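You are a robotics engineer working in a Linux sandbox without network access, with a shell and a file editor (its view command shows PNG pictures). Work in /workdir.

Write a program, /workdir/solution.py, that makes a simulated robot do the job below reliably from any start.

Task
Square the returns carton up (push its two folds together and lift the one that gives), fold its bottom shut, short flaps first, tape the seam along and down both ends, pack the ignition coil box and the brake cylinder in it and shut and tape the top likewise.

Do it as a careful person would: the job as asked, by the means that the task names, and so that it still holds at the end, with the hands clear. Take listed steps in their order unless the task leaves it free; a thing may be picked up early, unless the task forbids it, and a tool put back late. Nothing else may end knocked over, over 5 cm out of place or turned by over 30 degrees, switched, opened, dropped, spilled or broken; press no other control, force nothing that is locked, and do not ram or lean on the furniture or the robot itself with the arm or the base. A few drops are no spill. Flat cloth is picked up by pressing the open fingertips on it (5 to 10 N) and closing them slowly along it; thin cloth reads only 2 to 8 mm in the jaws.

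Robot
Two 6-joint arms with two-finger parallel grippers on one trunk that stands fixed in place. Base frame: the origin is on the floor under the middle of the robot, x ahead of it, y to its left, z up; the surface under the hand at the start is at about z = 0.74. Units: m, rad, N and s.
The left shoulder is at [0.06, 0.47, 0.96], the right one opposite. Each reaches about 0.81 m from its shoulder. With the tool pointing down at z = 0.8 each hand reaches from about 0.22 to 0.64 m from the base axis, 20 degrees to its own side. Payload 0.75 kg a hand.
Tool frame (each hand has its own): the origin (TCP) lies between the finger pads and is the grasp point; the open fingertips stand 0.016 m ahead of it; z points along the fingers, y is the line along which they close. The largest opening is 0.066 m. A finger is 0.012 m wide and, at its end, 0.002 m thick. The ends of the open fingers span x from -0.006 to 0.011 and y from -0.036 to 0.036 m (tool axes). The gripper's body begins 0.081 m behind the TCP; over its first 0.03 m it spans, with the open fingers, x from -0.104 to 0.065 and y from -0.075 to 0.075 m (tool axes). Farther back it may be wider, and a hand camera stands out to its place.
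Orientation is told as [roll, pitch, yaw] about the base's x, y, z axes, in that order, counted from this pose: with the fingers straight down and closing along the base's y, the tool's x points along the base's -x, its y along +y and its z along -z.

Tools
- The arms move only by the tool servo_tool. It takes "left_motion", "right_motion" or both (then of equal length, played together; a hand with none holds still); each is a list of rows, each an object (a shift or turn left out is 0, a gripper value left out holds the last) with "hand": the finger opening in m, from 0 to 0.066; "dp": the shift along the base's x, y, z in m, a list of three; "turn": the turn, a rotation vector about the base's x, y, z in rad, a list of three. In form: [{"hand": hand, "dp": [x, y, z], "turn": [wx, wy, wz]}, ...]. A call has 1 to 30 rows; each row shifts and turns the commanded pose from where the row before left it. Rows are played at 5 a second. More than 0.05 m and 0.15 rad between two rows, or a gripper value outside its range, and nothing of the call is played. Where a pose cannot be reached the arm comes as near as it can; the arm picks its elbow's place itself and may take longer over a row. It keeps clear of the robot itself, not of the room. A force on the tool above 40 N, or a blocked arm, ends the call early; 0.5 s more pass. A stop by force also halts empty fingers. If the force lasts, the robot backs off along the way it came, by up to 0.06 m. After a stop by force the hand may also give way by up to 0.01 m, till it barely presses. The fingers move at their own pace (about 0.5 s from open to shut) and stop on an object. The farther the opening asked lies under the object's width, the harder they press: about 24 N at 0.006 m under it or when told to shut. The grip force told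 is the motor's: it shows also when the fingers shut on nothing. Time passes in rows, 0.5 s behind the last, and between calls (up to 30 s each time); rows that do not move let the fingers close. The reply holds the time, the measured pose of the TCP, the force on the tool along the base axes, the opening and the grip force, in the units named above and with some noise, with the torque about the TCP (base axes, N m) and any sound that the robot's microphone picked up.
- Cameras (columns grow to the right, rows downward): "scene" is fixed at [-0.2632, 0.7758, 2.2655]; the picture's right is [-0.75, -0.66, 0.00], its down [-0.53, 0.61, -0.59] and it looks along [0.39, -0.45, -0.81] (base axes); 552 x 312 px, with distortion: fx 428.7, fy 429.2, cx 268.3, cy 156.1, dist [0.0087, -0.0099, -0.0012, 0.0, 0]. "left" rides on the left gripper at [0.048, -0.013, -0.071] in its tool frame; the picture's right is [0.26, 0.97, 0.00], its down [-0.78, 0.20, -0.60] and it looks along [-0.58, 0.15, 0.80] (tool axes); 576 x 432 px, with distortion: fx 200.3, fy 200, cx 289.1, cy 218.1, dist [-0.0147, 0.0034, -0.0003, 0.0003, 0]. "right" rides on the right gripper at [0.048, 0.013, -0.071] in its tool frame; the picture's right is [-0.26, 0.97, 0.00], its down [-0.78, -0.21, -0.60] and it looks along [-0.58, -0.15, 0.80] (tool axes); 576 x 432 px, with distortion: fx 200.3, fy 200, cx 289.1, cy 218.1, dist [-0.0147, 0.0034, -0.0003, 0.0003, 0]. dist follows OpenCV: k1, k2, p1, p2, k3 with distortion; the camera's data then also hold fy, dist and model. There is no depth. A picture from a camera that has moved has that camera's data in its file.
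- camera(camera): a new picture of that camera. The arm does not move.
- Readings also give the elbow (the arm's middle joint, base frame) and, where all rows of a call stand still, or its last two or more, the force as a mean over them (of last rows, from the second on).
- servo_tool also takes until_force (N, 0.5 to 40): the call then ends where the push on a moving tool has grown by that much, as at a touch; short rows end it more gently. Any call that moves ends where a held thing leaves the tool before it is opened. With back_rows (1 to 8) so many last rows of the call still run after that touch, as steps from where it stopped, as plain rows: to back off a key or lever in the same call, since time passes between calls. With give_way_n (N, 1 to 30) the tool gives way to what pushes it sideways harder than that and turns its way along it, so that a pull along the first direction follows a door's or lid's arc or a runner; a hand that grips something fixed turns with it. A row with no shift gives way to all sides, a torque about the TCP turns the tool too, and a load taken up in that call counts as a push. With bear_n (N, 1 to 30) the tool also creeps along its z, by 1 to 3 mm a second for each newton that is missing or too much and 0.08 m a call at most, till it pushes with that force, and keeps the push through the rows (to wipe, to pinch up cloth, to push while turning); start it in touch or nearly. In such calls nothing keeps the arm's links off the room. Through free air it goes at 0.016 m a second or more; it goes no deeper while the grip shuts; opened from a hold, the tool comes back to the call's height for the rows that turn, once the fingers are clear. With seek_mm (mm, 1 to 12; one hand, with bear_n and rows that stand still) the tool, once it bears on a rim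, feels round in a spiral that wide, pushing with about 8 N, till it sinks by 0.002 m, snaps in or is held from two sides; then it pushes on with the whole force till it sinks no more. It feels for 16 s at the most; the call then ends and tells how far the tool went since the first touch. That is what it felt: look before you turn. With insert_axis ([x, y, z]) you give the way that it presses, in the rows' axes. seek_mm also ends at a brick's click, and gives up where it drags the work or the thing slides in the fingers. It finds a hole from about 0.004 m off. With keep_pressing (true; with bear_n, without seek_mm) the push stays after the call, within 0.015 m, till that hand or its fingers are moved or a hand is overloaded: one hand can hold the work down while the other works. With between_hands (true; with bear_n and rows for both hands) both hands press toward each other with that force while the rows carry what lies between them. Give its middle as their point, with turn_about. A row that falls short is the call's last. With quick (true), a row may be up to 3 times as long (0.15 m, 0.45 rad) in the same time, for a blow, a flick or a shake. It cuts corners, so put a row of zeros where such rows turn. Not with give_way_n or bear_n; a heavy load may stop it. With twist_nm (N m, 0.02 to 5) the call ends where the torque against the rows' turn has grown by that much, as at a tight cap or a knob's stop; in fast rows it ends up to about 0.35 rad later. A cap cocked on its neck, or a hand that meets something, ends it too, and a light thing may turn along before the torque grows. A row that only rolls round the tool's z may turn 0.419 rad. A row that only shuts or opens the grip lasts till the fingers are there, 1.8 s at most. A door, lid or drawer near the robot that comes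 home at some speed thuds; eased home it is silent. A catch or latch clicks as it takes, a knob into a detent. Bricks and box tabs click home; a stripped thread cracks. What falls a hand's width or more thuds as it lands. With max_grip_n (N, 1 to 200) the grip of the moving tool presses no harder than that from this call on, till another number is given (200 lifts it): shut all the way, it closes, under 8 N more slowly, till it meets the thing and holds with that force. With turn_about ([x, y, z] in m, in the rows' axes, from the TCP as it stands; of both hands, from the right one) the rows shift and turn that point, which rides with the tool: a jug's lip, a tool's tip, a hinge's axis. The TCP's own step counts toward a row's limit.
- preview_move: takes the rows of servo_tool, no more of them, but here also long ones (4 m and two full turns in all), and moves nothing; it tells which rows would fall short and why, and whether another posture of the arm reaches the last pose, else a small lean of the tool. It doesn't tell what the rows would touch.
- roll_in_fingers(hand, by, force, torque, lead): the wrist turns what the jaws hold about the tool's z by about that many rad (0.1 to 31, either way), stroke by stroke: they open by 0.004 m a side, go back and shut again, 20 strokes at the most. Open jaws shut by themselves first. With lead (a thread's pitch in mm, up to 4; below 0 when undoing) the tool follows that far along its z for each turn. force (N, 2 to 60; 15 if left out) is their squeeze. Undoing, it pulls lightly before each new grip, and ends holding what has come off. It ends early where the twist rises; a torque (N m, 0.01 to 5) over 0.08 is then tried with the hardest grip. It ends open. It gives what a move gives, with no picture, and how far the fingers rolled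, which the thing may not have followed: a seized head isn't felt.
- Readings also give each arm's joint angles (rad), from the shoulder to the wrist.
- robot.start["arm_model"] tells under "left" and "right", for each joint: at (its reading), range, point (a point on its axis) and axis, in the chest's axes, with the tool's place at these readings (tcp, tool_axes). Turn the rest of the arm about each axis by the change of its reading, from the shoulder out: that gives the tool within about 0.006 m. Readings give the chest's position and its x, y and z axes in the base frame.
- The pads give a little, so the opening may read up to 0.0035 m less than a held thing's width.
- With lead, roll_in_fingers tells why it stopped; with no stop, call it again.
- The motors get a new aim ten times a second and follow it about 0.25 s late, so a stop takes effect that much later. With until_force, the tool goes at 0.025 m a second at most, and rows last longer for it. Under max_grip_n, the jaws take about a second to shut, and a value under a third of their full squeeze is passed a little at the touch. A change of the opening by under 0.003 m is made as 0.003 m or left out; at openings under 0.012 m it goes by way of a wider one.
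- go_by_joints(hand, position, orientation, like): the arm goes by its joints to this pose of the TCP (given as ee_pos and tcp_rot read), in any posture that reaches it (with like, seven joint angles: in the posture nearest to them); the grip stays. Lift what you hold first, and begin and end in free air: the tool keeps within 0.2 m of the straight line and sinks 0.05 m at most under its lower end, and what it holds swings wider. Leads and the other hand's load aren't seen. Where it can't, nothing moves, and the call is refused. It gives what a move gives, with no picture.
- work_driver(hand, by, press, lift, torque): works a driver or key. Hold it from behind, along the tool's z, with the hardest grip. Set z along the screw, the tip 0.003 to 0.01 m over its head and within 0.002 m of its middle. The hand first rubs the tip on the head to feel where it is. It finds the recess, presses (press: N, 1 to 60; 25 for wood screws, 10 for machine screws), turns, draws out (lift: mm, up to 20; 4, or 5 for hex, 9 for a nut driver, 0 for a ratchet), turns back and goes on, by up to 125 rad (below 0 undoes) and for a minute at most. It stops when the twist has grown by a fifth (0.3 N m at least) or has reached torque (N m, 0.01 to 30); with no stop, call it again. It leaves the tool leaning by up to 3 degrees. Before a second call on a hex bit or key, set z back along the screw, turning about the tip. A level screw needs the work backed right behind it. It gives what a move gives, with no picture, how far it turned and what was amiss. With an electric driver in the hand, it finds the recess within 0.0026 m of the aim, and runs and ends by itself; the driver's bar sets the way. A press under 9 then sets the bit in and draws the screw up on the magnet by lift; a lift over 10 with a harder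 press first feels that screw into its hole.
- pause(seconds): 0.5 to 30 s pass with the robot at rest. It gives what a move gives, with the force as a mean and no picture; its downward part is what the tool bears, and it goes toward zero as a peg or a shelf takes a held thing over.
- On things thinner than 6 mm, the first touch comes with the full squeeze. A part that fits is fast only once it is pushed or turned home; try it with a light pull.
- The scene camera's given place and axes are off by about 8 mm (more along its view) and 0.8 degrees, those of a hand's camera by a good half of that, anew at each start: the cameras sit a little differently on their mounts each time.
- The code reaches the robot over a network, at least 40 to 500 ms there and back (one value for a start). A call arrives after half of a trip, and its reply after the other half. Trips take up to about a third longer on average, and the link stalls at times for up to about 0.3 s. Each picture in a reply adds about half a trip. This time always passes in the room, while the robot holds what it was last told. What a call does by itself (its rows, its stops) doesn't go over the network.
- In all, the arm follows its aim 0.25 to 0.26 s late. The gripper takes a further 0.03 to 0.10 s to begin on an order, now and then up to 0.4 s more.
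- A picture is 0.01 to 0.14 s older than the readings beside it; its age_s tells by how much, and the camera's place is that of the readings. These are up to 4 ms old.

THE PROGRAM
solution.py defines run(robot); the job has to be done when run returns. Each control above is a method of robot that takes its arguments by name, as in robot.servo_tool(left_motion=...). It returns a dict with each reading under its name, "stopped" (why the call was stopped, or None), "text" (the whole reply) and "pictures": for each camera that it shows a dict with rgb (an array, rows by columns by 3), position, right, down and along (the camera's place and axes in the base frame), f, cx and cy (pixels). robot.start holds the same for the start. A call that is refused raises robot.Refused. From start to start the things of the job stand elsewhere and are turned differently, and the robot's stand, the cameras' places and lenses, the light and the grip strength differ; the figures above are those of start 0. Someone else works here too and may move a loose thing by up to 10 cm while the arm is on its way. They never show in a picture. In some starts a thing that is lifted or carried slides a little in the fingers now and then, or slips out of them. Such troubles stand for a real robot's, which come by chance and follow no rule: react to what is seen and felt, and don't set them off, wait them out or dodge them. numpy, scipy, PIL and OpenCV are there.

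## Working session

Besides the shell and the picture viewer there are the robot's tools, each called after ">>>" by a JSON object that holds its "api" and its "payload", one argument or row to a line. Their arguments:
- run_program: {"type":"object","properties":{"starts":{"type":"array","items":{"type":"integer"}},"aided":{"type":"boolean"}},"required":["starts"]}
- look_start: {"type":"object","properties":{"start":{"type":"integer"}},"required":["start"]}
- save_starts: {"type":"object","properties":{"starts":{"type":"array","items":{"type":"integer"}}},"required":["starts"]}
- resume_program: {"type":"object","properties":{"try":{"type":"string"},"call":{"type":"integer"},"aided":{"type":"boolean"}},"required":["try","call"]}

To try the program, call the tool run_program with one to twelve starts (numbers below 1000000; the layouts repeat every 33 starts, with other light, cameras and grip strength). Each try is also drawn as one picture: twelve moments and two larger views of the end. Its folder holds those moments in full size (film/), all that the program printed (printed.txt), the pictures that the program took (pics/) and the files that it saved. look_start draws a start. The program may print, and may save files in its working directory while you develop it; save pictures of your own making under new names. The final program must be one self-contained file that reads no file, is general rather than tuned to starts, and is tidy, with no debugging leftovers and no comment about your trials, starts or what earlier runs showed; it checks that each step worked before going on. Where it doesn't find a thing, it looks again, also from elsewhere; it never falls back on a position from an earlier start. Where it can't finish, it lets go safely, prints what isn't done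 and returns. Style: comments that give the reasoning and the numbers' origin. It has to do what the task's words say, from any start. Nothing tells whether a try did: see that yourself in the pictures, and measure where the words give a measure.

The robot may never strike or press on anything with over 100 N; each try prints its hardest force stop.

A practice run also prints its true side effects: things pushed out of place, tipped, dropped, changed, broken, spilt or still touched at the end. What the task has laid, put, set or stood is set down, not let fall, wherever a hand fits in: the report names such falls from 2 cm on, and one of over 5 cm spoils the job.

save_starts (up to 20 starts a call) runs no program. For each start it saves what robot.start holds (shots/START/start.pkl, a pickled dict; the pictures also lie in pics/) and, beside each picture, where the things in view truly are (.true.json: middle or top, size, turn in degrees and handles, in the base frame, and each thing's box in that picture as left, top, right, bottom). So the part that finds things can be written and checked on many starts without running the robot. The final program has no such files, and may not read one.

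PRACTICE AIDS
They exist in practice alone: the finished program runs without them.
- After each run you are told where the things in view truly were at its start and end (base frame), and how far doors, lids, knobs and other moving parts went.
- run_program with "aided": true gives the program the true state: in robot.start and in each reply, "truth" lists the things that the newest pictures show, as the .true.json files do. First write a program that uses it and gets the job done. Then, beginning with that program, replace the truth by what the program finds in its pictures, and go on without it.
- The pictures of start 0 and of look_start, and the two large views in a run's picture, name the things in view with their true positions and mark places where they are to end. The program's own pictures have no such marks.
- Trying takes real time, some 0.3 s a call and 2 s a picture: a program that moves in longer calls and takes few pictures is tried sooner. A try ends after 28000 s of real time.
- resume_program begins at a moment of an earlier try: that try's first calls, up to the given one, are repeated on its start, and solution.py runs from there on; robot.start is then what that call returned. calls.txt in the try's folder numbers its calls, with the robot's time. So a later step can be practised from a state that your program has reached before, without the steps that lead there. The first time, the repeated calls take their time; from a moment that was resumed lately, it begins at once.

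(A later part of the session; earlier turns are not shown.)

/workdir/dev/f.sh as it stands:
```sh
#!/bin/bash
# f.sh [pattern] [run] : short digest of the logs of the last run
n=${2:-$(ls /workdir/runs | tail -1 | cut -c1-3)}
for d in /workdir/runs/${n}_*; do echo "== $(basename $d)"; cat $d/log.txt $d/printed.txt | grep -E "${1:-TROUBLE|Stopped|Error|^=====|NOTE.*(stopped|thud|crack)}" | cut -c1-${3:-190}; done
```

>>> {"api": "run_program", "payload": {
  "starts": [27,29,31,32,49,55,33,34,35,36,37,39],
  "aided": true
}}

```text
start 27: the program ran to its end; ended at 1736 s after 743 calls; force stops 0; side effects: none; picture: runs/104_start27/film.png
truly, at the start (base frame, m): ignition coil box middle [0.716, 0.269, 0.767], turned 83.0 degrees; returns carton inside top [0.259, -0.095, 0.828], turned -86.0 degrees; brake cylinder middle [0.582, 0.183, 0.763], turned 79.0 degrees; returns carton left wall middle [0.301, -0.057, 0.749], turned to 2.0 degrees (shut 90.0, open 0.0); returns carton back wall middle [0.315, -0.261, 0.752], turned to 178.0 degrees (shut 90.0, open 0.0); returns carton front top flap middle [0.397, -0.085, 0.742], turned to 0.0 degrees (shut 90.0, open 0.0); returns carton left top flap middle [0.39, -0.05, 0.749], turned to 0.0 degrees (shut 90.0, open 0.0); returns carton back top flap middle [0.409, -0.254, 0.752], turned to 0.0 degrees (shut 90.0, open 0.0); returns carton front bottom flap middle [0.209, -0.098, 0.742], turned to 0.0 degrees (shut 90.0, open 0.0); returns carton left bottom flap middle [0.211, -0.063, 0.749], turned to 0.0 degrees (shut 90.0, open 0.0); returns carton back bottom flap middle [0.222, -0.268, 0.752], turned to 0.0 degrees (shut 90.0, open 0.0); returns carton right wall middle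 [0.318, -0.296, 0.745], turned to 2.0 degrees (shut 90.0, open 0.0); returns carton right top flap middle [0.407, -0.29, 0.745], turned to -0.0 degrees (shut 90.0, open 0.0); returns carton right bottom flap middle [0.228, -0.303, 0.745], turned to -0.0 degrees (shut 90.0, open 0.0); carton leaflet middle [0.622, -0.1, 0.873], turned -85.0 degrees
truly, at the end (base frame, m): returns carton middle [0.461, -0.146, 0.792], turned -78.0 degrees; returns carton right top flap middle [0.393, -0.241, 0.835], turned to 94.9 degrees (shut 90.0, open 0.0); returns carton right wall middle [0.401, -0.283, 0.792], turned to 90.2 degrees (shut 90.0, open 0.0); returns carton back top flap middle [0.333, -0.173, 0.843], turned to 90.6 degrees (shut 90.0, open 0.0); returns carton front top flap middle [0.419, -0.155, 0.843], turned to 90.5 degrees (shut 90.0, open 0.0); returns carton back wall middle [0.291, -0.182, 0.792], turned to 89.8 degrees (shut 90.0, open 0.0); red tape gun middle [0.497, -0.586, 0.769], turned 0.0 degrees; returns carton left top flap middle [0.36, -0.087, 0.835], turned to 95.5 degrees (shut 90.0, open 0.0)
truly, parts that move: returns carton left wall turns from 90 (shut) to 0 (open) degrees: 2 at the start, 2 to 135 on the way, 90.2 at the end; returns carton back wall turns from 90 (shut) to 0 (open) degrees: 178 at the start, 45 to 178 on the way, 89.8 at the end; returns carton front top flap turns from 90 (shut) to 0 (open) degrees: 0 at the start, -47.8 to 90.7 on the way, 90.5 at the end; returns carton left top flap turns from 90 (shut) to 0 (open) degrees: 0 at the start, 0 to 155.7 on the way, 95.5 at the end; returns carton back top flap turns from 90 (shut) to 0 (open) degrees: 0 at the start, -40.6 to 90.8 on the way, 90.6 at the end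; returns carton front bottom flap turns from 90 (shut) to 0 (open) degrees: 0 at the start, 0 to 90.7 on the way, 90 at the end; returns carton left bottom flap turns from 90 (shut) to 0 (open) degrees: 0 at the start, 0 to 155 on the way, 89.7 at the end; returns carton back bottom flap turns from 90 (shut) to 0 (open) degrees: 0 at the start, -0.2 to 90.6 on the way, 90 at the end

start 29: the program ran to its end; ended at 2477 s after 1107 calls; force stops 0; side effects: none; picture: runs/104_start29/film.png
truly, at the start (base frame, m): ignition coil box middle [0.59, 0.237, 0.767], turned -8.0 degrees; returns carton inside top [0.331, -0.145, 0.828], turned -117.0 degrees; brake cylinder middle [0.37, 0.191, 0.763], turned -121.0 degrees; returns carton left bottom flap middle [0.306, -0.093, 0.749], turned to 0.0 degrees (shut 90.0, open 0.0); returns carton left wall middle [0.387, -0.134, 0.749], turned to 2.0 degrees (shut 90.0, open 0.0); returns carton front bottom flap middle [0.287, -0.123, 0.742], turned to 0.0 degrees (shut 90.0, open 0.0); returns carton back bottom flap middle [0.211, -0.275, 0.752], turned to 0.0 degrees (shut 90.0, open 0.0); returns carton back wall middle [0.295, -0.317, 0.752], turned to 178.0 degrees (shut 90.0, open 0.0); returns carton left top flap middle [0.467, -0.174, 0.749], turned to 0.0 degrees (shut 90.0, open 0.0); returns carton front top flap middle [0.455, -0.207, 0.742], turned to 0.0 degrees (shut 90.0, open 0.0); returns carton back top flap middle [0.379, -0.359, 0.752], turned to 0.0 degrees (shut 90.0, open 0.0)
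truly, at the end (base frame, m): returns carton middle [0.445, -0.168, 0.792], turned -78.0 degrees; returns carton right top flap middle [0.377, -0.26, 0.835], turned to 95.3 degrees (shut 90.0, open 0.0); returns carton right wall middle [0.384, -0.303, 0.792], turned to 91.9 degrees (shut 90.0, open 0.0); returns carton back top flap middle [0.316, -0.189, 0.843], turned to 90.4 degrees (shut 90.0, open 0.0); returns carton front top flap middle [0.402, -0.177, 0.843], turned to 90.2 degrees (shut 90.0, open 0.0); returns carton back wall middle [0.274, -0.198, 0.792], turned to 88.1 degrees (shut 90.0, open 0.0); returns carton left top flap middle [0.342, -0.106, 0.836], turned to 93.8 degrees (shut 90.0, open 0.0)
truly, parts that move: returns carton left bottom flap turns from 90 (shut) to 0 (open) degrees: 0 at the start, 0 to 157.8 on the way, 89.7 at the end; returns carton left wall turns from 90 (shut) to 0 (open) degrees: 2 at the start, 2 to 135 on the way, 91.9 at the end; returns carton front bottom flap turns from 90 (shut) to 0 (open) degrees: 0 at the start, 0 to 90.6 on the way, 90 at the end; returns carton back bottom flap turns from 90 (shut) to 0 (open) degrees: 0 at the start, -0.3 to 90.6 on the way, 90 at the end; returns carton back wall turns from 90 (shut) to 0 (open) degrees: 178 at the start, 45 to 178 on the way, 88.1 at the end; returns carton left top flap turns from 90 (shut) to 0 (open) degrees: 0 at the start, 0 to 154.6 on the way, 93.8 at the end; returns carton front top flap turns from 90 (shut) to 0 (open) degrees: 0 at the start, -44.2 to 90.4 on the way, 90.2 at the end; returns carton back top flap turns from 90 (shut) to 0 (open) degrees: 0 at the start, -36.1 to 90.4 on the way, 90.4 at the end

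start 31: the program ran to its end; ended at 1478 s after 641 calls; force stops 0; side effects: none; picture: runs/104_start31/film.png
truly, at the start (base frame, m): returns carton middle [0.346, -0.167, 0.742], turned -73.0 degrees; ignition coil box middle [0.544, 0.141, 0.767], turned -100.0 degrees; returns carton inside top [0.304, -0.18, 0.828], turned -73.0 degrees; brake cylinder middle [0.424, 0.162, 0.763], turned -81.0 degrees; returns carton back wall middle [0.395, -0.33, 0.752], turned to 178.0 degrees (shut 90.0, open 0.0); returns carton back bottom flap middle [0.305, -0.357, 0.752], turned to 0.0 degrees (shut 90.0, open 0.0); returns carton front bottom flap middle [0.256, -0.194, 0.742], turned to 0.0 degrees (shut 90.0, open 0.0); returns carton left wall middle [0.336, -0.134, 0.749], turned to 2.0 degrees (shut 90.0, open 0.0); returns carton left bottom flap middle [0.25, -0.159, 0.749], turned to 0.0 degrees (shut 90.0, open 0.0); returns carton back top flap middle [0.485, -0.303, 0.752], turned to 0.0 degrees (shut 90.0, open 0.0); returns carton front top flap middle [0.436, -0.14, 0.742], turned to 0.0 degrees (shut 90.0, open 0.0); returns carton left top flap middle [0.422, -0.108, 0.749], turned to 0.0 degrees (shut 90.0, open 0.0)
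truly, at the end (base frame, m): returns carton middle [0.425, -0.004, 0.792], turned -91.0 degrees; ignition coil box middle [0.328, 0.018, 0.773], turned -178.0 degrees; brake cylinder middle [0.326, -0.04, 0.77], turned 0.0 degrees; returns carton left top flap middle [0.338, 0.08, 0.855], turned to 68.1 degrees (shut 90.0, open 0.0); returns carton right wall middle [0.337, -0.124, 0.792], turned to 91.0 degrees (shut 90.0, open 0.0); returns carton right top flap middle [0.338, -0.08, 0.842], turned to 86.3 degrees (shut 90.0, open 0.0); returns carton left wall middle [0.339, 0.12, 0.792], turned to 91.0 degrees (shut 90.0, open 0.0)
truly, parts that move: returns carton back wall turns from 90 (shut) to 0 (open) degrees: 178 at the start, 45 to 178 on the way, 89 at the end; returns carton back bottom flap turns from 90 (shut) to 0 (open) degrees: 0 at the start, 0 to 90.6 on the way, 90.1 at the end; returns carton front bottom flap turns from 90 (shut) to 0 (open) degrees: 0 at the start, 0 to 90.6 on the way, 90.1 at the end; returns carton left wall turns from 90 (shut) to 0 (open) degrees: 2 at the start, 2 to 135 on the way, 91 at the end; returns carton left bottom flap turns from 90 (shut) to 0 (open) degrees: 0 at the start, 0 to 158.8 on the way, 89.8 at the end; returns carton back top flap turns from 90 (shut) to 0 (open) degrees: 0 at the start, -39.3 to 4.8 on the way, -20.8 at the end; returns carton front top flap turns from 90 (shut) to 0 (open) degrees: 0 at the start, -47.8 to 1.6 on the way, -26.2 at the end; returns carton left top flap turns from 90 (shut) to 0 (open) degrees: 0 at the start, 0 to 114.3 on the way, 68.1 at the end
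Stopped, since a flap jams. Not done: shutting and taping the top, putting the tape gun back

start 32: the program ran to its end; ended at 1652 s after 738 calls; force stops 0; side effects: none; picture: runs/104_start32/film.png
truly, at the start (base frame, m): ignition coil box middle [0.429, 0.136, 0.767], turned 163.0 degrees; returns carton inside top [0.316, -0.088, 0.828], turned -92.0 degrees; brake cylinder middle [0.634, 0.186, 0.763], turned 64.0 degrees; returns carton left wall middle [0.361, -0.054, 0.749], turned to 2.0 degrees (shut 90.0, open 0.0); returns carton front bottom flap middle [0.267, -0.086, 0.742], turned to 0.0 degrees (shut 90.0, open 0.0); returns carton back wall middle [0.355, -0.259, 0.752], turned to 178.0 degrees (shut 90.0, open 0.0); returns carton left bottom flap middle [0.271, -0.051, 0.749], turned to 0.0 degrees (shut 90.0, open 0.0); returns carton back bottom flap middle [0.262, -0.256, 0.752], turned to 0.0 degrees (shut 90.0, open 0.0); returns carton front top flap middle [0.454, -0.092, 0.742], turned to 0.0 degrees (shut 90.0, open 0.0); returns carton right wall middle [0.354, -0.294, 0.745], turned to 2.0 degrees (shut 90.0, open 0.0); returns carton left top flap middle [0.451, -0.057, 0.749], turned to 0.0 degrees (shut 90.0, open 0.0); returns carton right bottom flap middle [0.265, -0.291, 0.745], turned to -0.0 degrees (shut 90.0, open 0.0); returns carton back top flap middle [0.449, -0.262, 0.752], turned to 0.0 degrees (shut 90.0, open 0.0); returns carton right top flap middle [0.444, -0.297, 0.745], turned to -0.0 degrees (shut 90.0, open 0.0); carton leaflet middle [0.658, -0.208, 0.873], turned -88.0 degrees
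truly, at the end (base frame, m): returns carton middle [0.438, -0.165, 0.792], turned -81.0 degrees; returns carton right top flap middle [0.364, -0.258, 0.835], turned to 95.8 degrees (shut 90.0, open 0.0); returns carton right wall middle [0.371, -0.3, 0.792], turned to 89.4 degrees (shut 90.0, open 0.0); returns carton back top flap middle [0.309, -0.187, 0.843], turned to 90.6 degrees (shut 90.0, open 0.0); returns carton front top flap middle [0.395, -0.172, 0.843], turned to 90.4 degrees (shut 90.0, open 0.0); returns carton back wall middle [0.267, -0.194, 0.792], turned to 90.6 degrees (shut 90.0, open 0.0); returns carton left top flap middle [0.34, -0.102, 0.836], turned to 94.7 degrees (shut 90.0, open 0.0); red tape gun middle [0.464, -0.658, 0.769], turned -10.0 degrees
truly, parts that move: returns carton left wall turns from 90 (shut) to 0 (open) degrees: 2 at the start, 2 to 135 on the way, 89.4 at the end; returns carton front bottom flap turns from 90 (shut) to 0 (open) degrees: 0 at the start, 0 to 90.6 on the way, 90 at the end; returns carton back wall turns from 90 (shut) to 0 (open) degrees: 178 at the start, 45 to 178 on the way, 90.6 at the end; returns carton left bottom flap turns from 90 (shut) to 0 (open) degrees: 0 at the start, 0 to 157.6 on the way, 89.7 at the end; returns carton back bottom flap turns from 90 (shut) to 0 (open) degrees: 0 at the start, 0 to 90.5 on the way, 90 at the end; returns carton front top flap turns from 90 (shut) to 0 (open) degrees: 0 at the start, -46.8 to 90.7 on the way, 90.4 at the end; returns carton right wall turns from 90 (shut) to 0 (open) degrees: 2 at the start, 2 to 135 on the way, 89.4 at the end; returns carton left top flap turns from 90 (shut) to 0 (open) degrees: 0 at the start, 0 to 155.6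 on the way, 94.7 at the end

start 49: the program ran to its end; ended at 2070 s after 887 calls; force stops 0; side effects: none; picture: runs/104_start49/film.png
truly, at the start (base frame, m): returns carton middle [0.256, -0.053, 0.742], turned -85.0 degrees; ignition coil box middle [0.55, 0.165, 0.767], turned -19.0 degrees; returns carton inside top [0.211, -0.057, 0.828], turned -85.0 degrees; brake cylinder middle [0.437, 0.29, 0.763], turned 60.0 degrees; returns carton left wall middle [0.252, -0.018, 0.749], turned to 2.0 degrees (shut 90.0, open 0.0); returns carton left top flap middle [0.342, -0.009, 0.749], turned to 0.0 degrees (shut 90.0, open 0.0); returns carton front top flap middle [0.349, -0.044, 0.742], turned to 0.0 degrees (shut 90.0, open 0.0); returns carton left bottom flap middle [0.163, -0.026, 0.749], turned to 0.0 degrees (shut 90.0, open 0.0); returns carton front bottom flap middle [0.162, -0.062, 0.742], turned to 0.0 degrees (shut 90.0, open 0.0); returns carton back wall middle [0.272, -0.222, 0.752], turned to 178.0 degrees (shut 90.0, open 0.0); returns carton back top flap middle [0.365, -0.213, 0.752], turned to 0.0 degrees (shut 90.0, open 0.0); returns carton back bottom flap middle [0.178, -0.231, 0.752], turned to 0.0 degrees (shut 90.0, open 0.0); returns carton right wall middle [0.275, -0.257, 0.745], turned to 2.0 degrees (shut 90.0, open 0.0); returns carton right top flap middle [0.364, -0.249, 0.745], turned to -0.0 degrees (shut 90.0, open 0.0); returns carton right bottom flap middle [0.185, -0.265, 0.745], turned to -0.0 degrees (shut 90.0, open 0.0); carton leaflet middle [0.566, -0.284, 0.873], turned -97.0 degrees
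truly, at the end (base frame, m): returns carton middle [0.41, -0.153, 0.792], turned -81.0 degrees; returns carton right top flap middle [0.336, -0.245, 0.834], turned to 96.7 degrees (shut 90.0, open 0.0); returns carton right wall middle [0.343, -0.287, 0.792], turned to 89.4 degrees (shut 90.0, open 0.0); returns carton back top flap middle [0.281, -0.174, 0.843], turned to 90.6 degrees (shut 90.0, open 0.0); returns carton front top flap middle [0.368, -0.159, 0.843], turned to 90.4 degrees (shut 90.0, open 0.0); carton leaflet middle [0.566, -0.284, 0.873], turned -97.0 degrees; returns carton back wall middle [0.239, -0.181, 0.792], turned to 90.6 degrees (shut 90.0, open 0.0); returns carton left top flap middle [0.313, -0.089, 0.835], turned to 95.5 degrees (shut 90.0, open 0.0); red tape gun middle [0.52, -0.65, 0.769], turned 14.0 degrees
truly, parts that move: returns carton left wall turns from 90 (shut) to 0 (open) degrees: 2 at the start, 2 to 135 on the way, 89.4 at the end; returns carton left top flap turns from 90 (shut) to 0 (open) degrees: 0 at the start, 0 to 156.7 on the way, 95.5 at the end; returns carton front top flap turns from 90 (shut) to 0 (open) degrees: 0 at the start, -43.1 to 90.6 on the way, 90.4 at the end; returns carton left bottom flap turns from 90 (shut) to 0 (open) degrees: 0 at the start, 0 to 160.3 on the way, 89.7 at the end; returns carton front bottom flap turns from 90 (shut) to 0 (open) degrees: 0 at the start, -0.3 to 90.6 on the way, 90.2 at the end; returns carton back wall turns from 90 (shut) to 0 (open) degrees: 178 at the start, 45 to 178 on the way, 90.6 at the end; returns carton back top flap turns from 90 (shut) to 0 (open) degrees: 0 at the start, -37 to 90.6 on the way, 90.6 at the end; returns carton back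 bottom flap turns from 90 (shut) to 0 (open) degrees: 0 at the start, -0.5 to 90.6 on the way, 90 at the end

start 55: the program ran to its end; ended at 1249 s after 579 calls; force stops 0; side effects: none; picture: runs/104_start55/film.png
truly, at the start (base frame, m): returns carton middle [0.402, -0.115, 0.742], turned -90.0 degrees; ignition coil box middle [0.633, 0.23, 0.767], turned -58.0 degrees; returns carton inside top [0.357, -0.115, 0.828], turned -90.0 degrees; brake cylinder middle [0.454, 0.282, 0.763], turned -35.0 degrees; returns carton left bottom flap middle [0.312, -0.08, 0.749], turned to 0.0 degrees (shut 90.0, open 0.0); returns carton front bottom flap middle [0.308, -0.115, 0.742], turned to 0.0 degrees (shut 90.0, open 0.0); returns carton left wall middle [0.402, -0.08, 0.749], turned to 2.0 degrees (shut 90.0, open 0.0); returns carton left top flap middle [0.492, -0.08, 0.749], turned to 0.0 degrees (shut 90.0, open 0.0); returns carton front top flap middle [0.496, -0.115, 0.742], turned to 0.0 degrees (shut 90.0, open 0.0); returns carton back bottom flap middle [0.308, -0.285, 0.752], turned to 0.0 degrees (shut 90.0, open 0.0); returns carton back wall middle [0.402, -0.285, 0.752], turned to 178.0 degrees (shut 90.0, open 0.0); returns carton back top flap middle [0.496, -0.285, 0.752], turned to 0.0 degrees (shut 90.0, open 0.0); carton leaflet middle [0.732, -0.2, 0.873], turned -90.0 degrees
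truly, at the end (base frame, m): returns carton middle [0.428, 0.004, 0.792], turned -89.0 degrees; ignition coil box middle [0.633, 0.23, 0.767], turned -58.0 degrees; returns carton inside top [0.341, 0.002, 0.748], turned -89.0 degrees; brake cylinder middle [0.332, -0.031, 0.77], turned 1.0 degrees; returns carton left top flap middle [0.338, 0.124, 0.882], turned to 0.0 degrees (shut 90.0, open 0.0); returns carton right top flap middle [0.344, -0.12, 0.882], turned to -0.0 degrees (shut 90.0, open 0.0); returns carton right wall middle [0.344, -0.12, 0.792], turned to 90.2 degrees (shut 90.0, open 0.0); returns carton left wall middle [0.338, 0.124, 0.792], turned to 90.2 degrees (shut 90.0, open 0.0)
truly, parts that move: returns carton left bottom flap turns from 90 (shut) to 0 (open) degrees: 0 at the start, 0 to 159.2 on the way, 92.7 at the end; returns carton front bottom flap turns from 90 (shut) to 0 (open) degrees: 0 at the start, 0 to 90.7 on the way, 90.3 at the end; returns carton left wall turns from 90 (shut) to 0 (open) degrees: 2 at the start, 2 to 135 on the way, 90.2 at the end; returns carton left top flap turns from 90 (shut) to 0 (open) degrees: 0 at the start, 0 to 0 on the way, 0 at the end; returns carton front top flap turns from 90 (shut) to 0 (open) degrees: 0 at the start, -47.6 to 1.6 on the way, -26 at the end; returns carton back bottom flap turns from 90 (shut) to 0 (open) degrees: 0 at the start, -0.1 to 90.6 on the way, 90.3 at the end; returns carton back wall turns from 90 (shut) to 0 (open) degrees: 178 at the start, 45 to 178 on the way, 89.8 at the end; returns carton back top flap turns from 90 (shut) to 0 (open) degrees: 0 at the start, -40.6 to 1.9 on the way, -21.7 at the end
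Stopped, since a finger has met the ignition coil box. Not done: packing the ignition coil box, shutting and taping the top, putting the tape gun back

start 33: the program ran to its end; ended at 1670 s after 762 calls; force stops 0; side effects: none; picture: runs/104_start33/film.png
truly, at the start (base frame, m): returns carton middle [0.352, -0.065, 0.742], turned -90.0 degrees; ignition coil box middle [0.461, 0.373, 0.767], turned -166.0 degrees; returns carton inside top [0.307, -0.065, 0.828], turned -90.0 degrees; brake cylinder middle [0.409, 0.245, 0.763], turned 80.0 degrees; returns carton left wall middle [0.352, -0.03, 0.749], turned to 2.0 degrees (shut 90.0, open 0.0); returns carton left bottom flap middle [0.262, -0.03, 0.749], turned to 0.0 degrees (shut 90.0, open 0.0); returns carton front bottom flap middle [0.258, -0.065, 0.742], turned to 0.0 degrees (shut 90.0, open 0.0); returns carton left top flap middle [0.442, -0.03, 0.749], turned to 0.0 degrees (shut 90.0, open 0.0); returns carton front top flap middle [0.446, -0.065, 0.742], turned to 0.0 degrees (shut 90.0, open 0.0); returns carton back wall middle [0.352, -0.235, 0.752], turned to 178.0 degrees (shut 90.0, open 0.0); returns carton back bottom flap middle [0.258, -0.235, 0.752], turned to 0.0 degrees (shut 90.0, open 0.0); returns carton back top flap middle [0.446, -0.235, 0.752], turned to 0.0 degrees (shut 90.0, open 0.0); carton leaflet middle [0.682, -0.15, 0.873], turned -90.0 degrees
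truly, at the end (base frame, m): returns carton middle [0.433, -0.175, 0.792], turned -84.0 degrees; returns carton right top flap middle [0.356, -0.261, 0.836], turned to 94.6 degrees (shut 90.0, open 0.0); returns carton right wall middle [0.359, -0.304, 0.792], turned to 90.5 degrees (shut 90.0, open 0.0); returns carton back top flap middle [0.303, -0.186, 0.843], turned to 90.6 degrees (shut 90.0, open 0.0); returns carton front top flap middle [0.39, -0.179, 0.843], turned to 90.4 degrees (shut 90.0, open 0.0); returns carton back wall middle [0.26, -0.191, 0.792], turned to 89.5 degrees (shut 90.0, open 0.0); returns carton left top flap middle [0.338, -0.104, 0.834], turned to 97.1 degrees (shut 90.0, open 0.0); red tape gun middle [0.571, -0.607, 0.769], turned 0.0 degrees
truly, parts that move: returns carton left wall turns from 90 (shut) to 0 (open) degrees: 2 at the start, 2 to 135 on the way, 90.5 at the end; returns carton left bottom flap turns from 90 (shut) to 0 (open) degrees: 0 at the start, 0 to 158.9 on the way, 89.7 at the end; returns carton front bottom flap turns from 90 (shut) to 0 (open) degrees: 0 at the start, 0 to 90.5 on the way, 90 at the end; returns carton left top flap turns from 90 (shut) to 0 (open) degrees: 0 at the start, 0 to 160 on the way, 97.1 at the end; returns carton front top flap turns from 90 (shut) to 0 (open) degrees: 0 at the start, -47.8 to 90.6 on the way, 90.4 at the end; returns carton back wall turns from 90 (shut) to 0 (open) degrees: 178 at the start, 45 to 178 on the way, 89.5 at the end; returns carton back bottom flap turns from 90 (shut) to 0 (open) degrees: 0 at the start, -0.2 to 90.6 on the way, 90 at the end; returns carton back top flap turns from 90 (shut) to 0 (open) degrees: 0 at the start, -43.8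 to 90.7 on the way, 90.6 at the end

start 34: the program ran to its end; ended at 1773 s after 737 calls; force stops 0; side effects: none; picture: runs/104_start34/film.png
truly, at the start (base frame, m): returns carton middle [0.323, -0.015, 0.742], turned -65.0 degrees; ignition coil box middle [0.54, 0.191, 0.767], turned -119.0 degrees; returns carton inside top [0.283, -0.034, 0.828], turned -65.0 degrees; brake cylinder middle [0.342, 0.187, 0.763], turned -175.0 degrees; returns carton left bottom flap middle [0.227, -0.022, 0.749], turned to 0.0 degrees (shut 90.0, open 0.0); returns carton front bottom flap middle [0.238, -0.055, 0.742], turned to 0.0 degrees (shut 90.0, open 0.0); returns carton left wall middle [0.308, 0.017, 0.749], turned to 2.0 degrees (shut 90.0, open 0.0); returns carton left top flap middle [0.389, 0.055, 0.749], turned to 0.0 degrees (shut 90.0, open 0.0); returns carton back bottom flap middle [0.311, -0.209, 0.752], turned to 0.0 degrees (shut 90.0, open 0.0); returns carton back wall middle [0.396, -0.169, 0.752], turned to 178.0 degrees (shut 90.0, open 0.0); returns carton front top flap middle [0.408, 0.025, 0.742], turned to 0.0 degrees (shut 90.0, open 0.0); returns carton back top flap middle [0.481, -0.128, 0.752], turned to 0.0 degrees (shut 90.0, open 0.0)
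truly, at the end (base frame, m): returns carton middle [0.44, -0.168, 0.792], turned -80.0 degrees; returns carton right top flap middle [0.369, -0.258, 0.837], turned to 92.3 degrees (shut 90.0, open 0.0); returns carton right wall middle [0.375, -0.301, 0.792], turned to 91.5 degrees (shut 90.0, open 0.0); returns carton back top flap middle [0.311, -0.186, 0.843], turned to 90.4 degrees (shut 90.0, open 0.0); returns carton front top flap middle [0.398, -0.176, 0.843], turned to 90.2 degrees (shut 90.0, open 0.0); returns carton back wall middle [0.268, -0.194, 0.792], turned to 88.5 degrees (shut 90.0, open 0.0); returns carton left top flap middle [0.339, -0.104, 0.835], turned to 95.4 degrees (shut 90.0, open 0.0); red tape gun middle [0.459, -0.654, 0.769], turned 10.0 degrees
truly, parts that move: returns carton left bottom flap turns from 90 (shut) to 0 (open) degrees: 0 at the start, 0 to 155.3 on the way, 89.7 at the end; returns carton front bottom flap turns from 90 (shut) to 0 (open) degrees: 0 at the start, 0 to 90.5 on the way, 90 at the end; returns carton left wall turns from 90 (shut) to 0 (open) degrees: 2 at the start, 2 to 135 on the way, 91.5 at the end; returns carton left top flap turns from 90 (shut) to 0 (open) degrees: 0 at the start, 0 to 156.8 on the way, 95.4 at the end; returns carton back bottom flap turns from 90 (shut) to 0 (open) degrees: 0 at the start, 0 to 90.4 on the way, 90 at the end; returns carton back wall turns from 90 (shut) to 0 (open) degrees: 178 at the start, 45 to 178 on the way, 88.5 at the end; returns carton front top flap turns from 90 (shut) to 0 (open) degrees: 0 at the start, -46.2 to 90.4 on the way, 90.2 at the end; returns carton back top flap turns from 90 (shut) to 0 (open) degrees: 0 at the start, -41 to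 90.5 on the way, 90.4 at the end

start 35: the program ran to its end; ended at 1810 s after 799 calls; force stops 0; side effects: none; picture: runs/104_start35/film.png
truly, at the start (base frame, m): ignition coil box middle [0.499, 0.161, 0.767], turned -40.0 degrees; returns carton inside top [0.268, -0.162, 0.828], turned -71.0 degrees; brake cylinder middle [0.626, 0.211, 0.763], turned 146.0 degrees; returns carton front top flap middle [0.399, -0.117, 0.742], turned to 0.0 degrees (shut 90.0, open 0.0); returns carton left top flap middle [0.384, -0.085, 0.749], turned to 0.0 degrees (shut 90.0, open 0.0); returns carton left wall middle [0.299, -0.115, 0.749], turned to 2.0 degrees (shut 90.0, open 0.0); returns carton back top flap middle [0.454, -0.278, 0.752], turned to 0.0 degrees (shut 90.0, open 0.0); returns carton back wall middle [0.365, -0.308, 0.752], turned to 178.0 degrees (shut 90.0, open 0.0); returns carton front bottom flap middle [0.221, -0.178, 0.742], turned to 0.0 degrees (shut 90.0, open 0.0); returns carton left bottom flap middle [0.214, -0.144, 0.749], turned to 0.0 degrees (shut 90.0, open 0.0); returns carton back bottom flap middle [0.277, -0.339, 0.752], turned to 0.0 degrees (shut 90.0, open 0.0); carton leaflet middle [0.65, -0.244, 0.873], turned -77.0 degrees
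truly, at the end (base frame, m): returns carton middle [0.465, -0.155, 0.792], turned -78.0 degrees; returns carton right top flap middle [0.397, -0.249, 0.834], turned to 96.2 degrees (shut 90.0, open 0.0); returns carton right wall middle [0.405, -0.291, 0.792], turned to 90.0 degrees (shut 90.0, open 0.0); returns carton back top flap middle [0.338, -0.181, 0.843], turned to 90.6 degrees (shut 90.0, open 0.0); returns carton front top flap middle [0.423, -0.163, 0.843], turned to 90.5 degrees (shut 90.0, open 0.0); returns carton back wall middle [0.295, -0.19, 0.792], turned to 90.0 degrees (shut 90.0, open 0.0); returns carton left top flap middle [0.364, -0.095, 0.834], turned to 96.8 degrees (shut 90.0, open 0.0); carton leaflet middle [0.65, -0.244, 0.873], turned -77.0 degrees
truly, parts that move: returns carton front top flap turns from 90 (shut) to 0 (open) degrees: 0 at the start, -46.7 to 90.8 on the way, 90.5 at the end; returns carton left top flap turns from 90 (shut) to 0 (open) degrees: 0 at the start, 0 to 159.4 on the way, 96.8 at the end; returns carton left wall turns from 90 (shut) to 0 (open) degrees: 2 at the start, 2 to 135 on the way, 90 at the end; returns carton back top flap turns from 90 (shut) to 0 (open) degrees: 0 at the start, -39.7 to 90.9 on the way, 90.6 at the end; returns carton back wall turns from 90 (shut) to 0 (open) degrees: 178 at the start, 45 to 178 on the way, 90 at the end; returns carton front bottom flap turns from 90 (shut) to 0 (open) degrees: 0 at the start, 0 to 90.7 on the way, 90 at the end; returns carton left bottom flap turns from 90 (shut) to 0 (open) degrees: 0 at the start, 0 to 157.6 on the way, 89.7 at the end; returns carton back bottom flap turns from 90 (shut) to 0 (open) degrees: 0 at the start, -0.4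 to 90.6 on the way, 90 at the end

start 36: the program ran to its end; ended at 2243 s after 944 calls; force stops 0; side effects: none; picture: runs/104_start36/film.png
truly, at the start (base frame, m): returns carton middle [0.366, -0.165, 0.742], turned -94.0 degrees; ignition coil box middle [0.704, 0.193, 0.767], turned -130.0 degrees; returns carton inside top [0.321, -0.162, 0.828], turned -94.0 degrees; brake cylinder middle [0.317, 0.132, 0.763], turned -172.0 degrees; returns carton left wall middle [0.368, -0.13, 0.749], turned to 2.0 degrees (shut 90.0, open 0.0); returns carton back wall middle [0.353, -0.335, 0.752], turned to 178.0 degrees (shut 90.0, open 0.0); returns carton left bottom flap middle [0.278, -0.124, 0.749], turned to 0.0 degrees (shut 90.0, open 0.0); returns carton front bottom flap middle [0.272, -0.159, 0.742], turned to 0.0 degrees (shut 90.0, open 0.0); returns carton left top flap middle [0.458, -0.137, 0.749], turned to 0.0 degrees (shut 90.0, open 0.0); returns carton front top flap middle [0.459, -0.172, 0.742], turned to 0.0 degrees (shut 90.0, open 0.0); returns carton back bottom flap middle [0.26, -0.328, 0.752], turned to 0.0 degrees (shut 90.0, open 0.0); returns carton back top flap middle [0.447, -0.342, 0.752], turned to 0.0 degrees (shut 90.0, open 0.0); carton leaflet middle [0.726, -0.273, 0.873], turned -89.0 degrees
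truly, at the end (base frame, m): returns carton middle [0.445, -0.169, 0.792], turned -82.0 degrees; returns carton right top flap middle [0.37, -0.26, 0.835], turned to 95.3 degrees (shut 90.0, open 0.0); returns carton right wall middle [0.377, -0.303, 0.792], turned to 89.0 degrees (shut 90.0, open 0.0); returns carton back top flap middle [0.317, -0.19, 0.843], turned to 90.5 degrees (shut 90.0, open 0.0); returns carton front top flap middle [0.403, -0.175, 0.843], turned to 90.4 degrees (shut 90.0, open 0.0); returns carton back wall middle [0.274, -0.196, 0.792], turned to 91.0 degrees (shut 90.0, open 0.0); returns carton left top flap middle [0.349, -0.104, 0.835], turned to 95.3 degrees (shut 90.0, open 0.0)
truly, parts that move: returns carton left wall turns from 90 (shut) to 0 (open) degrees: 2 at the start, 2 to 135 on the way, 89 at the end; returns carton back wall turns from 90 (shut) to 0 (open) degrees: 178 at the start, 45 to 178 on the way, 91 at the end; returns carton left bottom flap turns from 90 (shut) to 0 (open) degrees: 0 at the start, 0 to 153.6 on the way, 89.7 at the end; returns carton front bottom flap turns from 90 (shut) to 0 (open) degrees: 0 at the start, -0.5 to 90.6 on the way, 90 at the end; returns carton left top flap turns from 90 (shut) to 0 (open) degrees: 0 at the start, 0 to 156.5 on the way, 95.3 at the end; returns carton front top flap turns from 90 (shut) to 0 (open) degrees: 0 at the start, -48.2 to 90.6 on the way, 90.4 at the end; returns carton back bottom flap turns from 90 (shut) to 0 (open) degrees: 0 at the start, -0.6 to 90.6 on the way, 90 at the end; returns carton back top flap turns from 90 (shut) to 0 (open) degrees: 0 at the start, -43.5 to 90.6 on the way, 90.5 at the end

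start 37: the program ran to its end; ended at 1997 s after 848 calls; force stops 0; side effects: none; picture: runs/104_start37/film.png
truly, at the start (base frame, m): ignition coil box middle [0.608, 0.241, 0.767], turned 120.0 degrees; returns carton inside top [0.372, -0.168, 0.828], turned -111.0 degrees; brake cylinder middle [0.375, 0.157, 0.763], turned 0.0 degrees; returns carton left bottom flap middle [0.342, -0.119, 0.749], turned to 0.0 degrees (shut 90.0, open 0.0); returns carton front bottom flap middle [0.326, -0.151, 0.742], turned to 0.0 degrees (shut 90.0, open 0.0); returns carton left wall middle [0.426, -0.151, 0.749], turned to 2.0 degrees (shut 90.0, open 0.0); returns carton back bottom flap middle [0.266, -0.31, 0.752], turned to 0.0 degrees (shut 90.0, open 0.0); returns carton back wall middle [0.353, -0.343, 0.752], turned to 178.0 degrees (shut 90.0, open 0.0); returns carton left top flap middle [0.51, -0.183, 0.749], turned to 0.0 degrees (shut 90.0, open 0.0); returns carton front top flap middle [0.501, -0.218, 0.742], turned to 0.0 degrees (shut 90.0, open 0.0); returns carton back top flap middle [0.441, -0.376, 0.752], turned to 0.0 degrees (shut 90.0, open 0.0)
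truly, at the end (base frame, m): returns carton middle [0.464, -0.17, 0.792], turned -81.0 degrees; returns carton right top flap middle [0.39, -0.261, 0.835], turned to 96.0 degrees (shut 90.0, open 0.0); returns carton right wall middle [0.396, -0.304, 0.792], turned to 89.8 degrees (shut 90.0, open 0.0); returns carton back top flap middle [0.335, -0.19, 0.843], turned to 90.6 degrees (shut 90.0, open 0.0); returns carton front top flap middle [0.421, -0.177, 0.843], turned to 90.4 degrees (shut 90.0, open 0.0); returns carton back wall middle [0.292, -0.197, 0.792], turned to 90.2 degrees (shut 90.0, open 0.0); returns carton left top flap middle [0.366, -0.105, 0.835], turned to 96.2 degrees (shut 90.0, open 0.0)
truly, parts that move: returns carton left bottom flap turns from 90 (shut) to 0 (open) degrees: 0 at the start, 0 to 155.7 on the way, 89.7 at the end; returns carton front bottom flap turns from 90 (shut) to 0 (open) degrees: 0 at the start, 0 to 90.7 on the way, 90 at the end; returns carton left wall turns from 90 (shut) to 0 (open) degrees: 2 at the start, 2 to 135 on the way, 89.8 at the end; returns carton back bottom flap turns from 90 (shut) to 0 (open) degrees: 0 at the start, 0 to 90.7 on the way, 90 at the end; returns carton back wall turns from 90 (shut) to 0 (open) degrees: 178 at the start, 45 to 178 on the way, 90.2 at the end; returns carton left top flap turns from 90 (shut) to 0 (open) degrees: 0 at the start, 0 to 158.3 on the way, 96.2 at the end; returns carton front top flap turns from 90 (shut) to 0 (open) degrees: 0 at the start, -45.5 to 90.6 on the way, 90.4 at the end; returns carton back top flap turns from 90 (shut) to 0 (open) degrees: 0 at the start, -41.2 to 90.6 on the way, 90.6 at the end

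start 39: the program ran to its end; ended at 1943 s after 807 calls; force stops 0; side effects: none; picture: runs/104_start39/film.png
truly, at the start (base frame, m): returns carton middle [0.292, -0.022, 0.742], turned -81.0 degrees; ignition coil box middle [0.59, 0.384, 0.767], turned 70.0 degrees; returns carton inside top [0.248, -0.029, 0.828], turned -81.0 degrees; brake cylinder middle [0.419, 0.368, 0.763], turned 177.0 degrees; returns carton left top flap middle [0.375, 0.028, 0.749], turned to 0.0 degrees (shut 90.0, open 0.0); returns carton left wall middle [0.287, 0.013, 0.749], turned to 2.0 degrees (shut 90.0, open 0.0); returns carton front top flap middle [0.385, -0.006, 0.742], turned to 0.0 degrees (shut 90.0, open 0.0); returns carton left bottom flap middle [0.198, -0.002, 0.749], turned to 0.0 degrees (shut 90.0, open 0.0); returns carton front bottom flap middle [0.2, -0.037, 0.742], turned to 0.0 degrees (shut 90.0, open 0.0); returns carton back top flap middle [0.413, -0.174, 0.752], turned to 0.0 degrees (shut 90.0, open 0.0); returns carton back wall middle [0.32, -0.189, 0.752], turned to 178.0 degrees (shut 90.0, open 0.0); returns carton back bottom flap middle [0.228, -0.205, 0.752], turned to 0.0 degrees (shut 90.0, open 0.0); carton leaflet middle [0.623, -0.199, 0.873], turned -101.0 degrees
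truly, at the end (base frame, m): returns carton middle [0.404, -0.148, 0.792], turned -81.0 degrees; returns carton right top flap middle [0.33, -0.24, 0.835], turned to 95.8 degrees (shut 90.0, open 0.0); returns carton right wall middle [0.336, -0.282, 0.792], turned to 89.6 degrees (shut 90.0, open 0.0); returns carton back top flap middle [0.275, -0.169, 0.843], turned to 90.6 degrees (shut 90.0, open 0.0); returns carton front top flap middle [0.361, -0.155, 0.843], turned to 90.4 degrees (shut 90.0, open 0.0); red tape gun middle [0.459, -0.525, 0.769], turned 2.0 degrees; returns carton back wall middle [0.233, -0.175, 0.792], turned to 90.4 degrees (shut 90.0, open 0.0); returns carton left top flap middle [0.307, -0.084, 0.835], turned to 95.2 degrees (shut 90.0, open 0.0); carton leaflet middle [0.623, -0.199, 0.873], turned -101.0 degrees
truly, parts that move: returns carton left top flap turns from 90 (shut) to 0 (open) degrees: 0 at the start, 0 to 156.3 on the way, 95.2 at the end; returns carton left wall turns from 90 (shut) to 0 (open) degrees: 2 at the start, 2 to 135 on the way, 89.6 at the end; returns carton front top flap turns from 90 (shut) to 0 (open) degrees: 0 at the start, -44.3 to 90.7 on the way, 90.4 at the end; returns carton left bottom flap turns from 90 (shut) to 0 (open) degrees: 0 at the start, 0 to 159.9 on the way, 89.7 at the end; returns carton front bottom flap turns from 90 (shut) to 0 (open) degrees: 0 at the start, 0 to 90.7 on the way, 90 at the end; returns carton back top flap turns from 90 (shut) to 0 (open) degrees: 0 at the start, -37.6 to 90.7 on the way, 90.6 at the end; returns carton back wall turns from 90 (shut) to 0 (open) degrees: 178 at the start, 45 to 178 on the way, 90.4 at the end; returns carton back bottom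 flap turns from 90 (shut) to 0 (open) degrees: 0 at the start, -0.1 to 90.7 on the way, 90 at the end
```

```bash
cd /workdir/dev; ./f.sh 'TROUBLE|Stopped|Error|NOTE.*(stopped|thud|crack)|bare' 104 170
```

```text
== 104_start27
== 104_start29
!! TROUBLE pack the ignition coil box has been moved
!! TROUBLE pack a finger has met the ignition coil box
  NOTE #957 ['heard: thud', 'stopped in row 5 (right hand): the held thing left the tool'] w 0,0
!! TROUBLE lay_strip a move was cut short (stopped in row 5 (right hand): the held thing left the tool; the commanded pose is now the measured one)
== 104_start31
!! TROUBLE crease_flaps a flap jams
!! TROUBLE crease_flaps a flap jams
!! TROUBLE crease_flaps a flap jams
Stopped, since a flap jams. Not done: shutting and taping the top, putting the tape gun back
== 104_start32
== 104_start33
== 104_start34
== 104_start35
!! TROUBLE clear_table a finger has met the ignition coil box
!! TROUBLE crease_flaps the carton is not found
== 104_start36
  NOTE #816 ['stopped in row 11 (right hand): the held thing left the tool'] w 0,0
!! TROUBLE lay_strip a move was cut short (stopped in row 11 (right hand): the held thing left the tool; the commanded pose is now the measured one)
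== 104_start37
== 104_start39
== 104_start49
!! TROUBLE get_bearings a move was cut short (out of reach)
== 104_start55
!! TROUBLE pack a finger has met the ignition coil box
!! TROUBLE pack a finger has met the ignition coil box
!! TROUBLE pack a finger has met the ignition coil box
Stopped, since a finger has met the ignition coil box. Not done: packing the ignition coil box, shutting and taping the top, putting the tape gun back
```

```bash
cd /workdir; awk '/===== 9/,0' runs/104_start31/log.txt | cut -c1-230; echo; awk '/===== 9/,0' runs/104_start55/loud.txt | grep -v look | head -50 | cut -c1-200
```

```text
===== 9 packing the ignition coil box
- pack #518 t1204
  see_carton 0.85 131 [108]
   model  c(343,-2,792) y-0.2 W91.8 [ 90  94  87  93 -28  -1 -22   1] | true c(338,-1,792) y-0.5 W91 b:l93,r90,f90,b90 t:l0,r0,f-26,b-21
  see_packed ignition coil box [ 0.298  -0.0854 66.8348] -0.88
  find ignition coil box [ 0.547   0.1377 79.357 ] 0 0.85
  plan ignition coil box [ 0.547   0.1377 79.357 ] [ 0.3297  0.0132 -0.1681] 0.0007 [-0.26  0.   -0.97] [1.38 1.38 1.32]
  still there ignition coil box 0.96 3431
- pack #566 t1289
  see_carton 0.84 108 [87]
   model  c(343,-2,792) y-0.6 W91.5 [ 90  94  87  93 -26  -1 -22   0] | true c(338,-1,792) y-0.5 W91 b:l90,r90,f90,b90 t:l0,r0,f-26,b-21
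  see_packed ignition coil box [0.3286 0.0157 2.4559] 0.51
===== 10 shutting and taping the top
- seal #578 t1318
- crease_flaps #578 t1318
  see_carton 0.9 140 [123, 44, 125]
   model  c(343,-2,792) y-0.8 W91.7 [ 90  94  87  93 -25  -1 -22   0] | true c(338,-1,792) y-0.5 W91 b:l90,r90,f90,b90 t:l0,r0,f-26,b-21
   fold 15 [6. 6.] [0.004 0.003]
   fold 45 [7.6 7.1] [0.002 0.001]
   fold 75 [8.6 7.5] [-0.002 -0.001]
   fold 105 [7.8 6.9] [-0.005 -0.006]
   fold 130 [5.9 4.7] [ 0.013 -0.001]
   fold 145 [11.1  4.3] [0.022 0.   ]
!! TROUBLE crease_flaps a flap jams
- crease_flaps #599 t1373
  see_carton 0.74 114 [-2, 68, 73]
   model  c(343,-2,792) y-0.1 W92.2 [ 90  94  87  93 -24   1 -22   2] | true c(338,-1,792) y-0.5 W91 b:l90,r90,f90,b90 t:l65,r85,f-26,b-21
   fold 15 [6. 6.] [-0.006 -0.004]
   fold 45 [3.7 4.2] [-0.002 -0.002]
   fold 75 [3.  3.3] [-0.    -0.003]
   fold 105 [3. 3.] [ 0.002 -0.002]
   fold 130 [3.6 3. ] [ 0.014 -0.001]
   fold 145 [9.1 3. ] [0.024 0.001]
!! TROUBLE crease_flaps a flap jams
- crease_flaps #620 t1425
  see_carton 0.7 108 [62, 11, 60]
   model  c(344,-2,792) y-0.7 W92.0 [ 90  94  87  93 -26   2 -22   3] | true c(338,-2,792) y-0.5 W91 b:l90,r90,f90,b90 t:l67,r86,f-26,b-21
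   fold 15 [6. 6.] [-0.005 -0.005]
   fold 45 [4.  4.1] [-0.003 -0.002]
   fold 75 [3.  3.1] [-0.001 -0.002]
   fold 105 [3. 3.] [ 0.    -0.001]
   fold 130 [3. 3.] [0.014 0.   ]
   fold 145 [8.4 3. ] [0.024 0.   ]
!! TROUBLE crease_flaps a flap jams
===== 12 end

===== 9 packing the ignition coil box
- pack #492 t1090
  see_carton 0.84 130 [106]
   model  c(342,4,791) y1.1 W90.4 [ 90  93  92  92 -24   0 -23   0] | true c(341,2,792) y1.4 W90.2 b:l93,r90,f90,b90 t:l0,r0,f-26,b-22
#497 park>travel L(350,420,1091) e0,0,1 F-4,0,-4 w0 c(341,2,792) y1.4 W90.2 b:l93,r90,f90,b90 t:l0,r0,f-26,b-22
#498 park>travel R(350,-420,1091) e0,0,1 F-6,-1,-4 w0 c(341,2,792) y1.4 W90.2 b: t:l0,r0
  see_packed ignition coil box [ 0.2837 -0.1803 40.    ] 0.0
  find ignition coil box [  0.6323   0.2305 -58.6831] 0 0.73
  plan ignition coil box [  0.6323   0.2305 -58.6831] [0.3549 0.0188 1.129 ] -0.0059 [ 0.26  0.   -0.97] [1.42 1.32 1.24]
#507 park>travel R(353,-420,1090) e3,0,0 F6,2,3 w0 l(338,124,792) W90.2 b:l93,r90,f90,b90 t:l0,f-26,b-22
#508 take_part>travel L(626,245,873) e2,0,2 F1,0,2 w66 l(338,124,792) W90.2 b:l93,r90,f90,b90 t:l0,f-26
#509 move_part>take_part L(624,240,821) e-3,1,-2 F-6,2,2 w66 i(633,230,767)y-58 b(332,-31,770)y1
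  still there ignition coil box 0.91 3220
#511 take_part>settle L(625,238,821) e-2,-1,-2 F-13,5,1 w66 l(338,124,792) W90.2 b:l93,r90,f90,b90 t:l0,f-26
#512 take_part>settle L(626,237,821) e-1,-2,-2 F-2,0,2 w66 l(338,124,792) W90.2 b:l93,r90,f90,b90 t:l0,f-26
#513 take_part>settle L(627,238,820) e0,-1,-3 F8,-2,0 w66 l(338,124,792) W90.2 b:l93,r90,f90,b90 t:l0,f-26
#514 take_part>settle L(627,238,820) e0,-1,-3 F-6,2,-1 w66 l(338,124,792) W90.2 b:l93,r90,f90,b90 t:l0,f-26
#515 move_part>take_part L(630,236,823) e2,-2,8 F-11,4,1 w66 i(633,230,767)y-58 b(332,-31,770)y1
!! TROUBLE pack a finger has met the ignition coil box
#516 retreat>retreat L(630,238,825) e0,1,1 F1,-1,-4 w66 l(338,124,792) W90.2 b:l93,r90,f90,b90 t:l0,f-26
#517 retreat>retreat R(353,-420,1091) e1,0,0 F-4,-1,-3 w0 l(338,124,792) W90.2 b:l93,r90,f90,b90 t:l0,f-26
#518 retreat>retreat L(628,247,956) e2,4,3 F-8,3,-2 w66 l(338,124,792) W90.2 b:l93,f90 t:l0,f-26
#519 retreat>retreat R(353,-420,1220) e1,0,-1 F-6,-2,-6 w0 l(338,124,792) W90.2 b:l93,f90 t:l0,f-26
#520 park>travel L(351,423,1091) e1,3,1 F6,-1,1 w0 l(338,124,792) W90.2 b: t:l0
#521 park>travel R(349,-421,1092) e-1,-1,2 F6,1,5 w0 l(338,124,792) W90.2 b: t:l0
- pack #521 t1144
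  see_carton 0.83 128 [101]
   model  c(342,3,792) y1.5 W90.4 [ 90  93  92  92 -23   0 -22  -2] | true c(341,2,792) y1.4 W90.2 b:l93,r90,f90,b90 t:l0,r0,f-26,b-22
#526 park>travel L(351,420,1090) e1,0,0 F-5,1,-4 w0 c(341,2,792) y1.4 W90.2 b:l93,r90,f90,b90 t:l0,r0,f-26,b-22
#527 park>travel R(349,-420,1090) e-1,0,0 F-5,-1,-4 w0 c(341,2,792) y1.4 W90.2 b: t:l0,r0
  see_packed ignition coil box [ 0.3185 -0.0207 -0.3125] -0.94
  find ignition coil box [  0.6323   0.2309 -58.4753] 0 0.74
  plan ignition coil box [  0.6323   0.2309 -58.4753] [0.3547 0.0188 1.4931] -0.0059 [ 0.26  0.   -0.97] [1.42 1.32 1.24]
#536 park>travel R(352,-421,1092) e2,-1,2 F6,2,3 w0 l(338,124,792) W90.2 b:l93,r90,f90,b90 t:l0,f-26,b-22
#537 take_part>travel L(626,246,872) e3,0,0 F-13,4,-1 w66 l(338,124,792) W90.2 b:l93,r90,f90,b90 t:l0,f-26
#538 move_part>take_part L(623,240,819) e-4,0,-4 F-12,3,2 w66 i(633,230,767)y-58 b(332,-31,770)y1
  still there ignition coil box 0.88 3248
#540 take_part>settle L(625,239,821) e-2,-1,-3 F-9,2,1 w66 l(338,124,792) W90.2 b:l93,r90,f90,b90 t:l0,f-26
#541 take_part>settle L(626,239,821) e-1,0,-2 F-9,2,0 w66 l(338,124,792) W90.2 b:l93,r90,f90,b90 t:l0,f-26
#542 take_part>settle L(628,239,820) e1,0,-4 F9,-2,1 w66 l(338,124,792) W90.2 b:l93,r90,f90,b90 t:l0,f-26
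#543 take_part>settle L(626,239,819) e-1,-1,-4 F1,0,-2 w66 l(338,124,792) W90.2 b:l93,r90,f90,b90 t:l0,f-26
#544 move_part>take_part L(630,237,826) e2,-1,11 F-11,4,1 w66 i(633,230,767)y-58 b(332,-31,770)y1
!! TROUBLE pack a finger has met the ignition coil box
#545 retreat>retreat L(632,239,831) e2,1,5 F3,-2,-4 w66 l(338,124,792) W90.2 b:l93,r90,f90,b90 t:l0,f-26
#546 retreat>retreat R(350,-421,1091) e0,0,0 F-1,-1,-5 w0 l(338,124,792) W90.2 b:l93,r90,f90,b90 t:l0,f-26
#547 retreat>retreat L(628,247,959) e2,3,4 F-15,5,-4 w66 l(338,124,792) W90.2 b:l93,f90 t:l0,f-26
#548 retreat>retreat R(350,-420,1221) e0,0,-1 F-5,-2,-7 w0 l(338,124,792) W90.2 b:l93,f90 t:l0,f-26
#549 park>travel L(352,422,1093) e2,2,3 F7,-1,3 w0 l(338,124,792) W90.2 b: t:l0
#550 park>travel R(349,-420,1091) e-1,0,1 F6,2,3 w0 l(338,124,792) W90.2 b: t:l0
- pack #550 t1197
```

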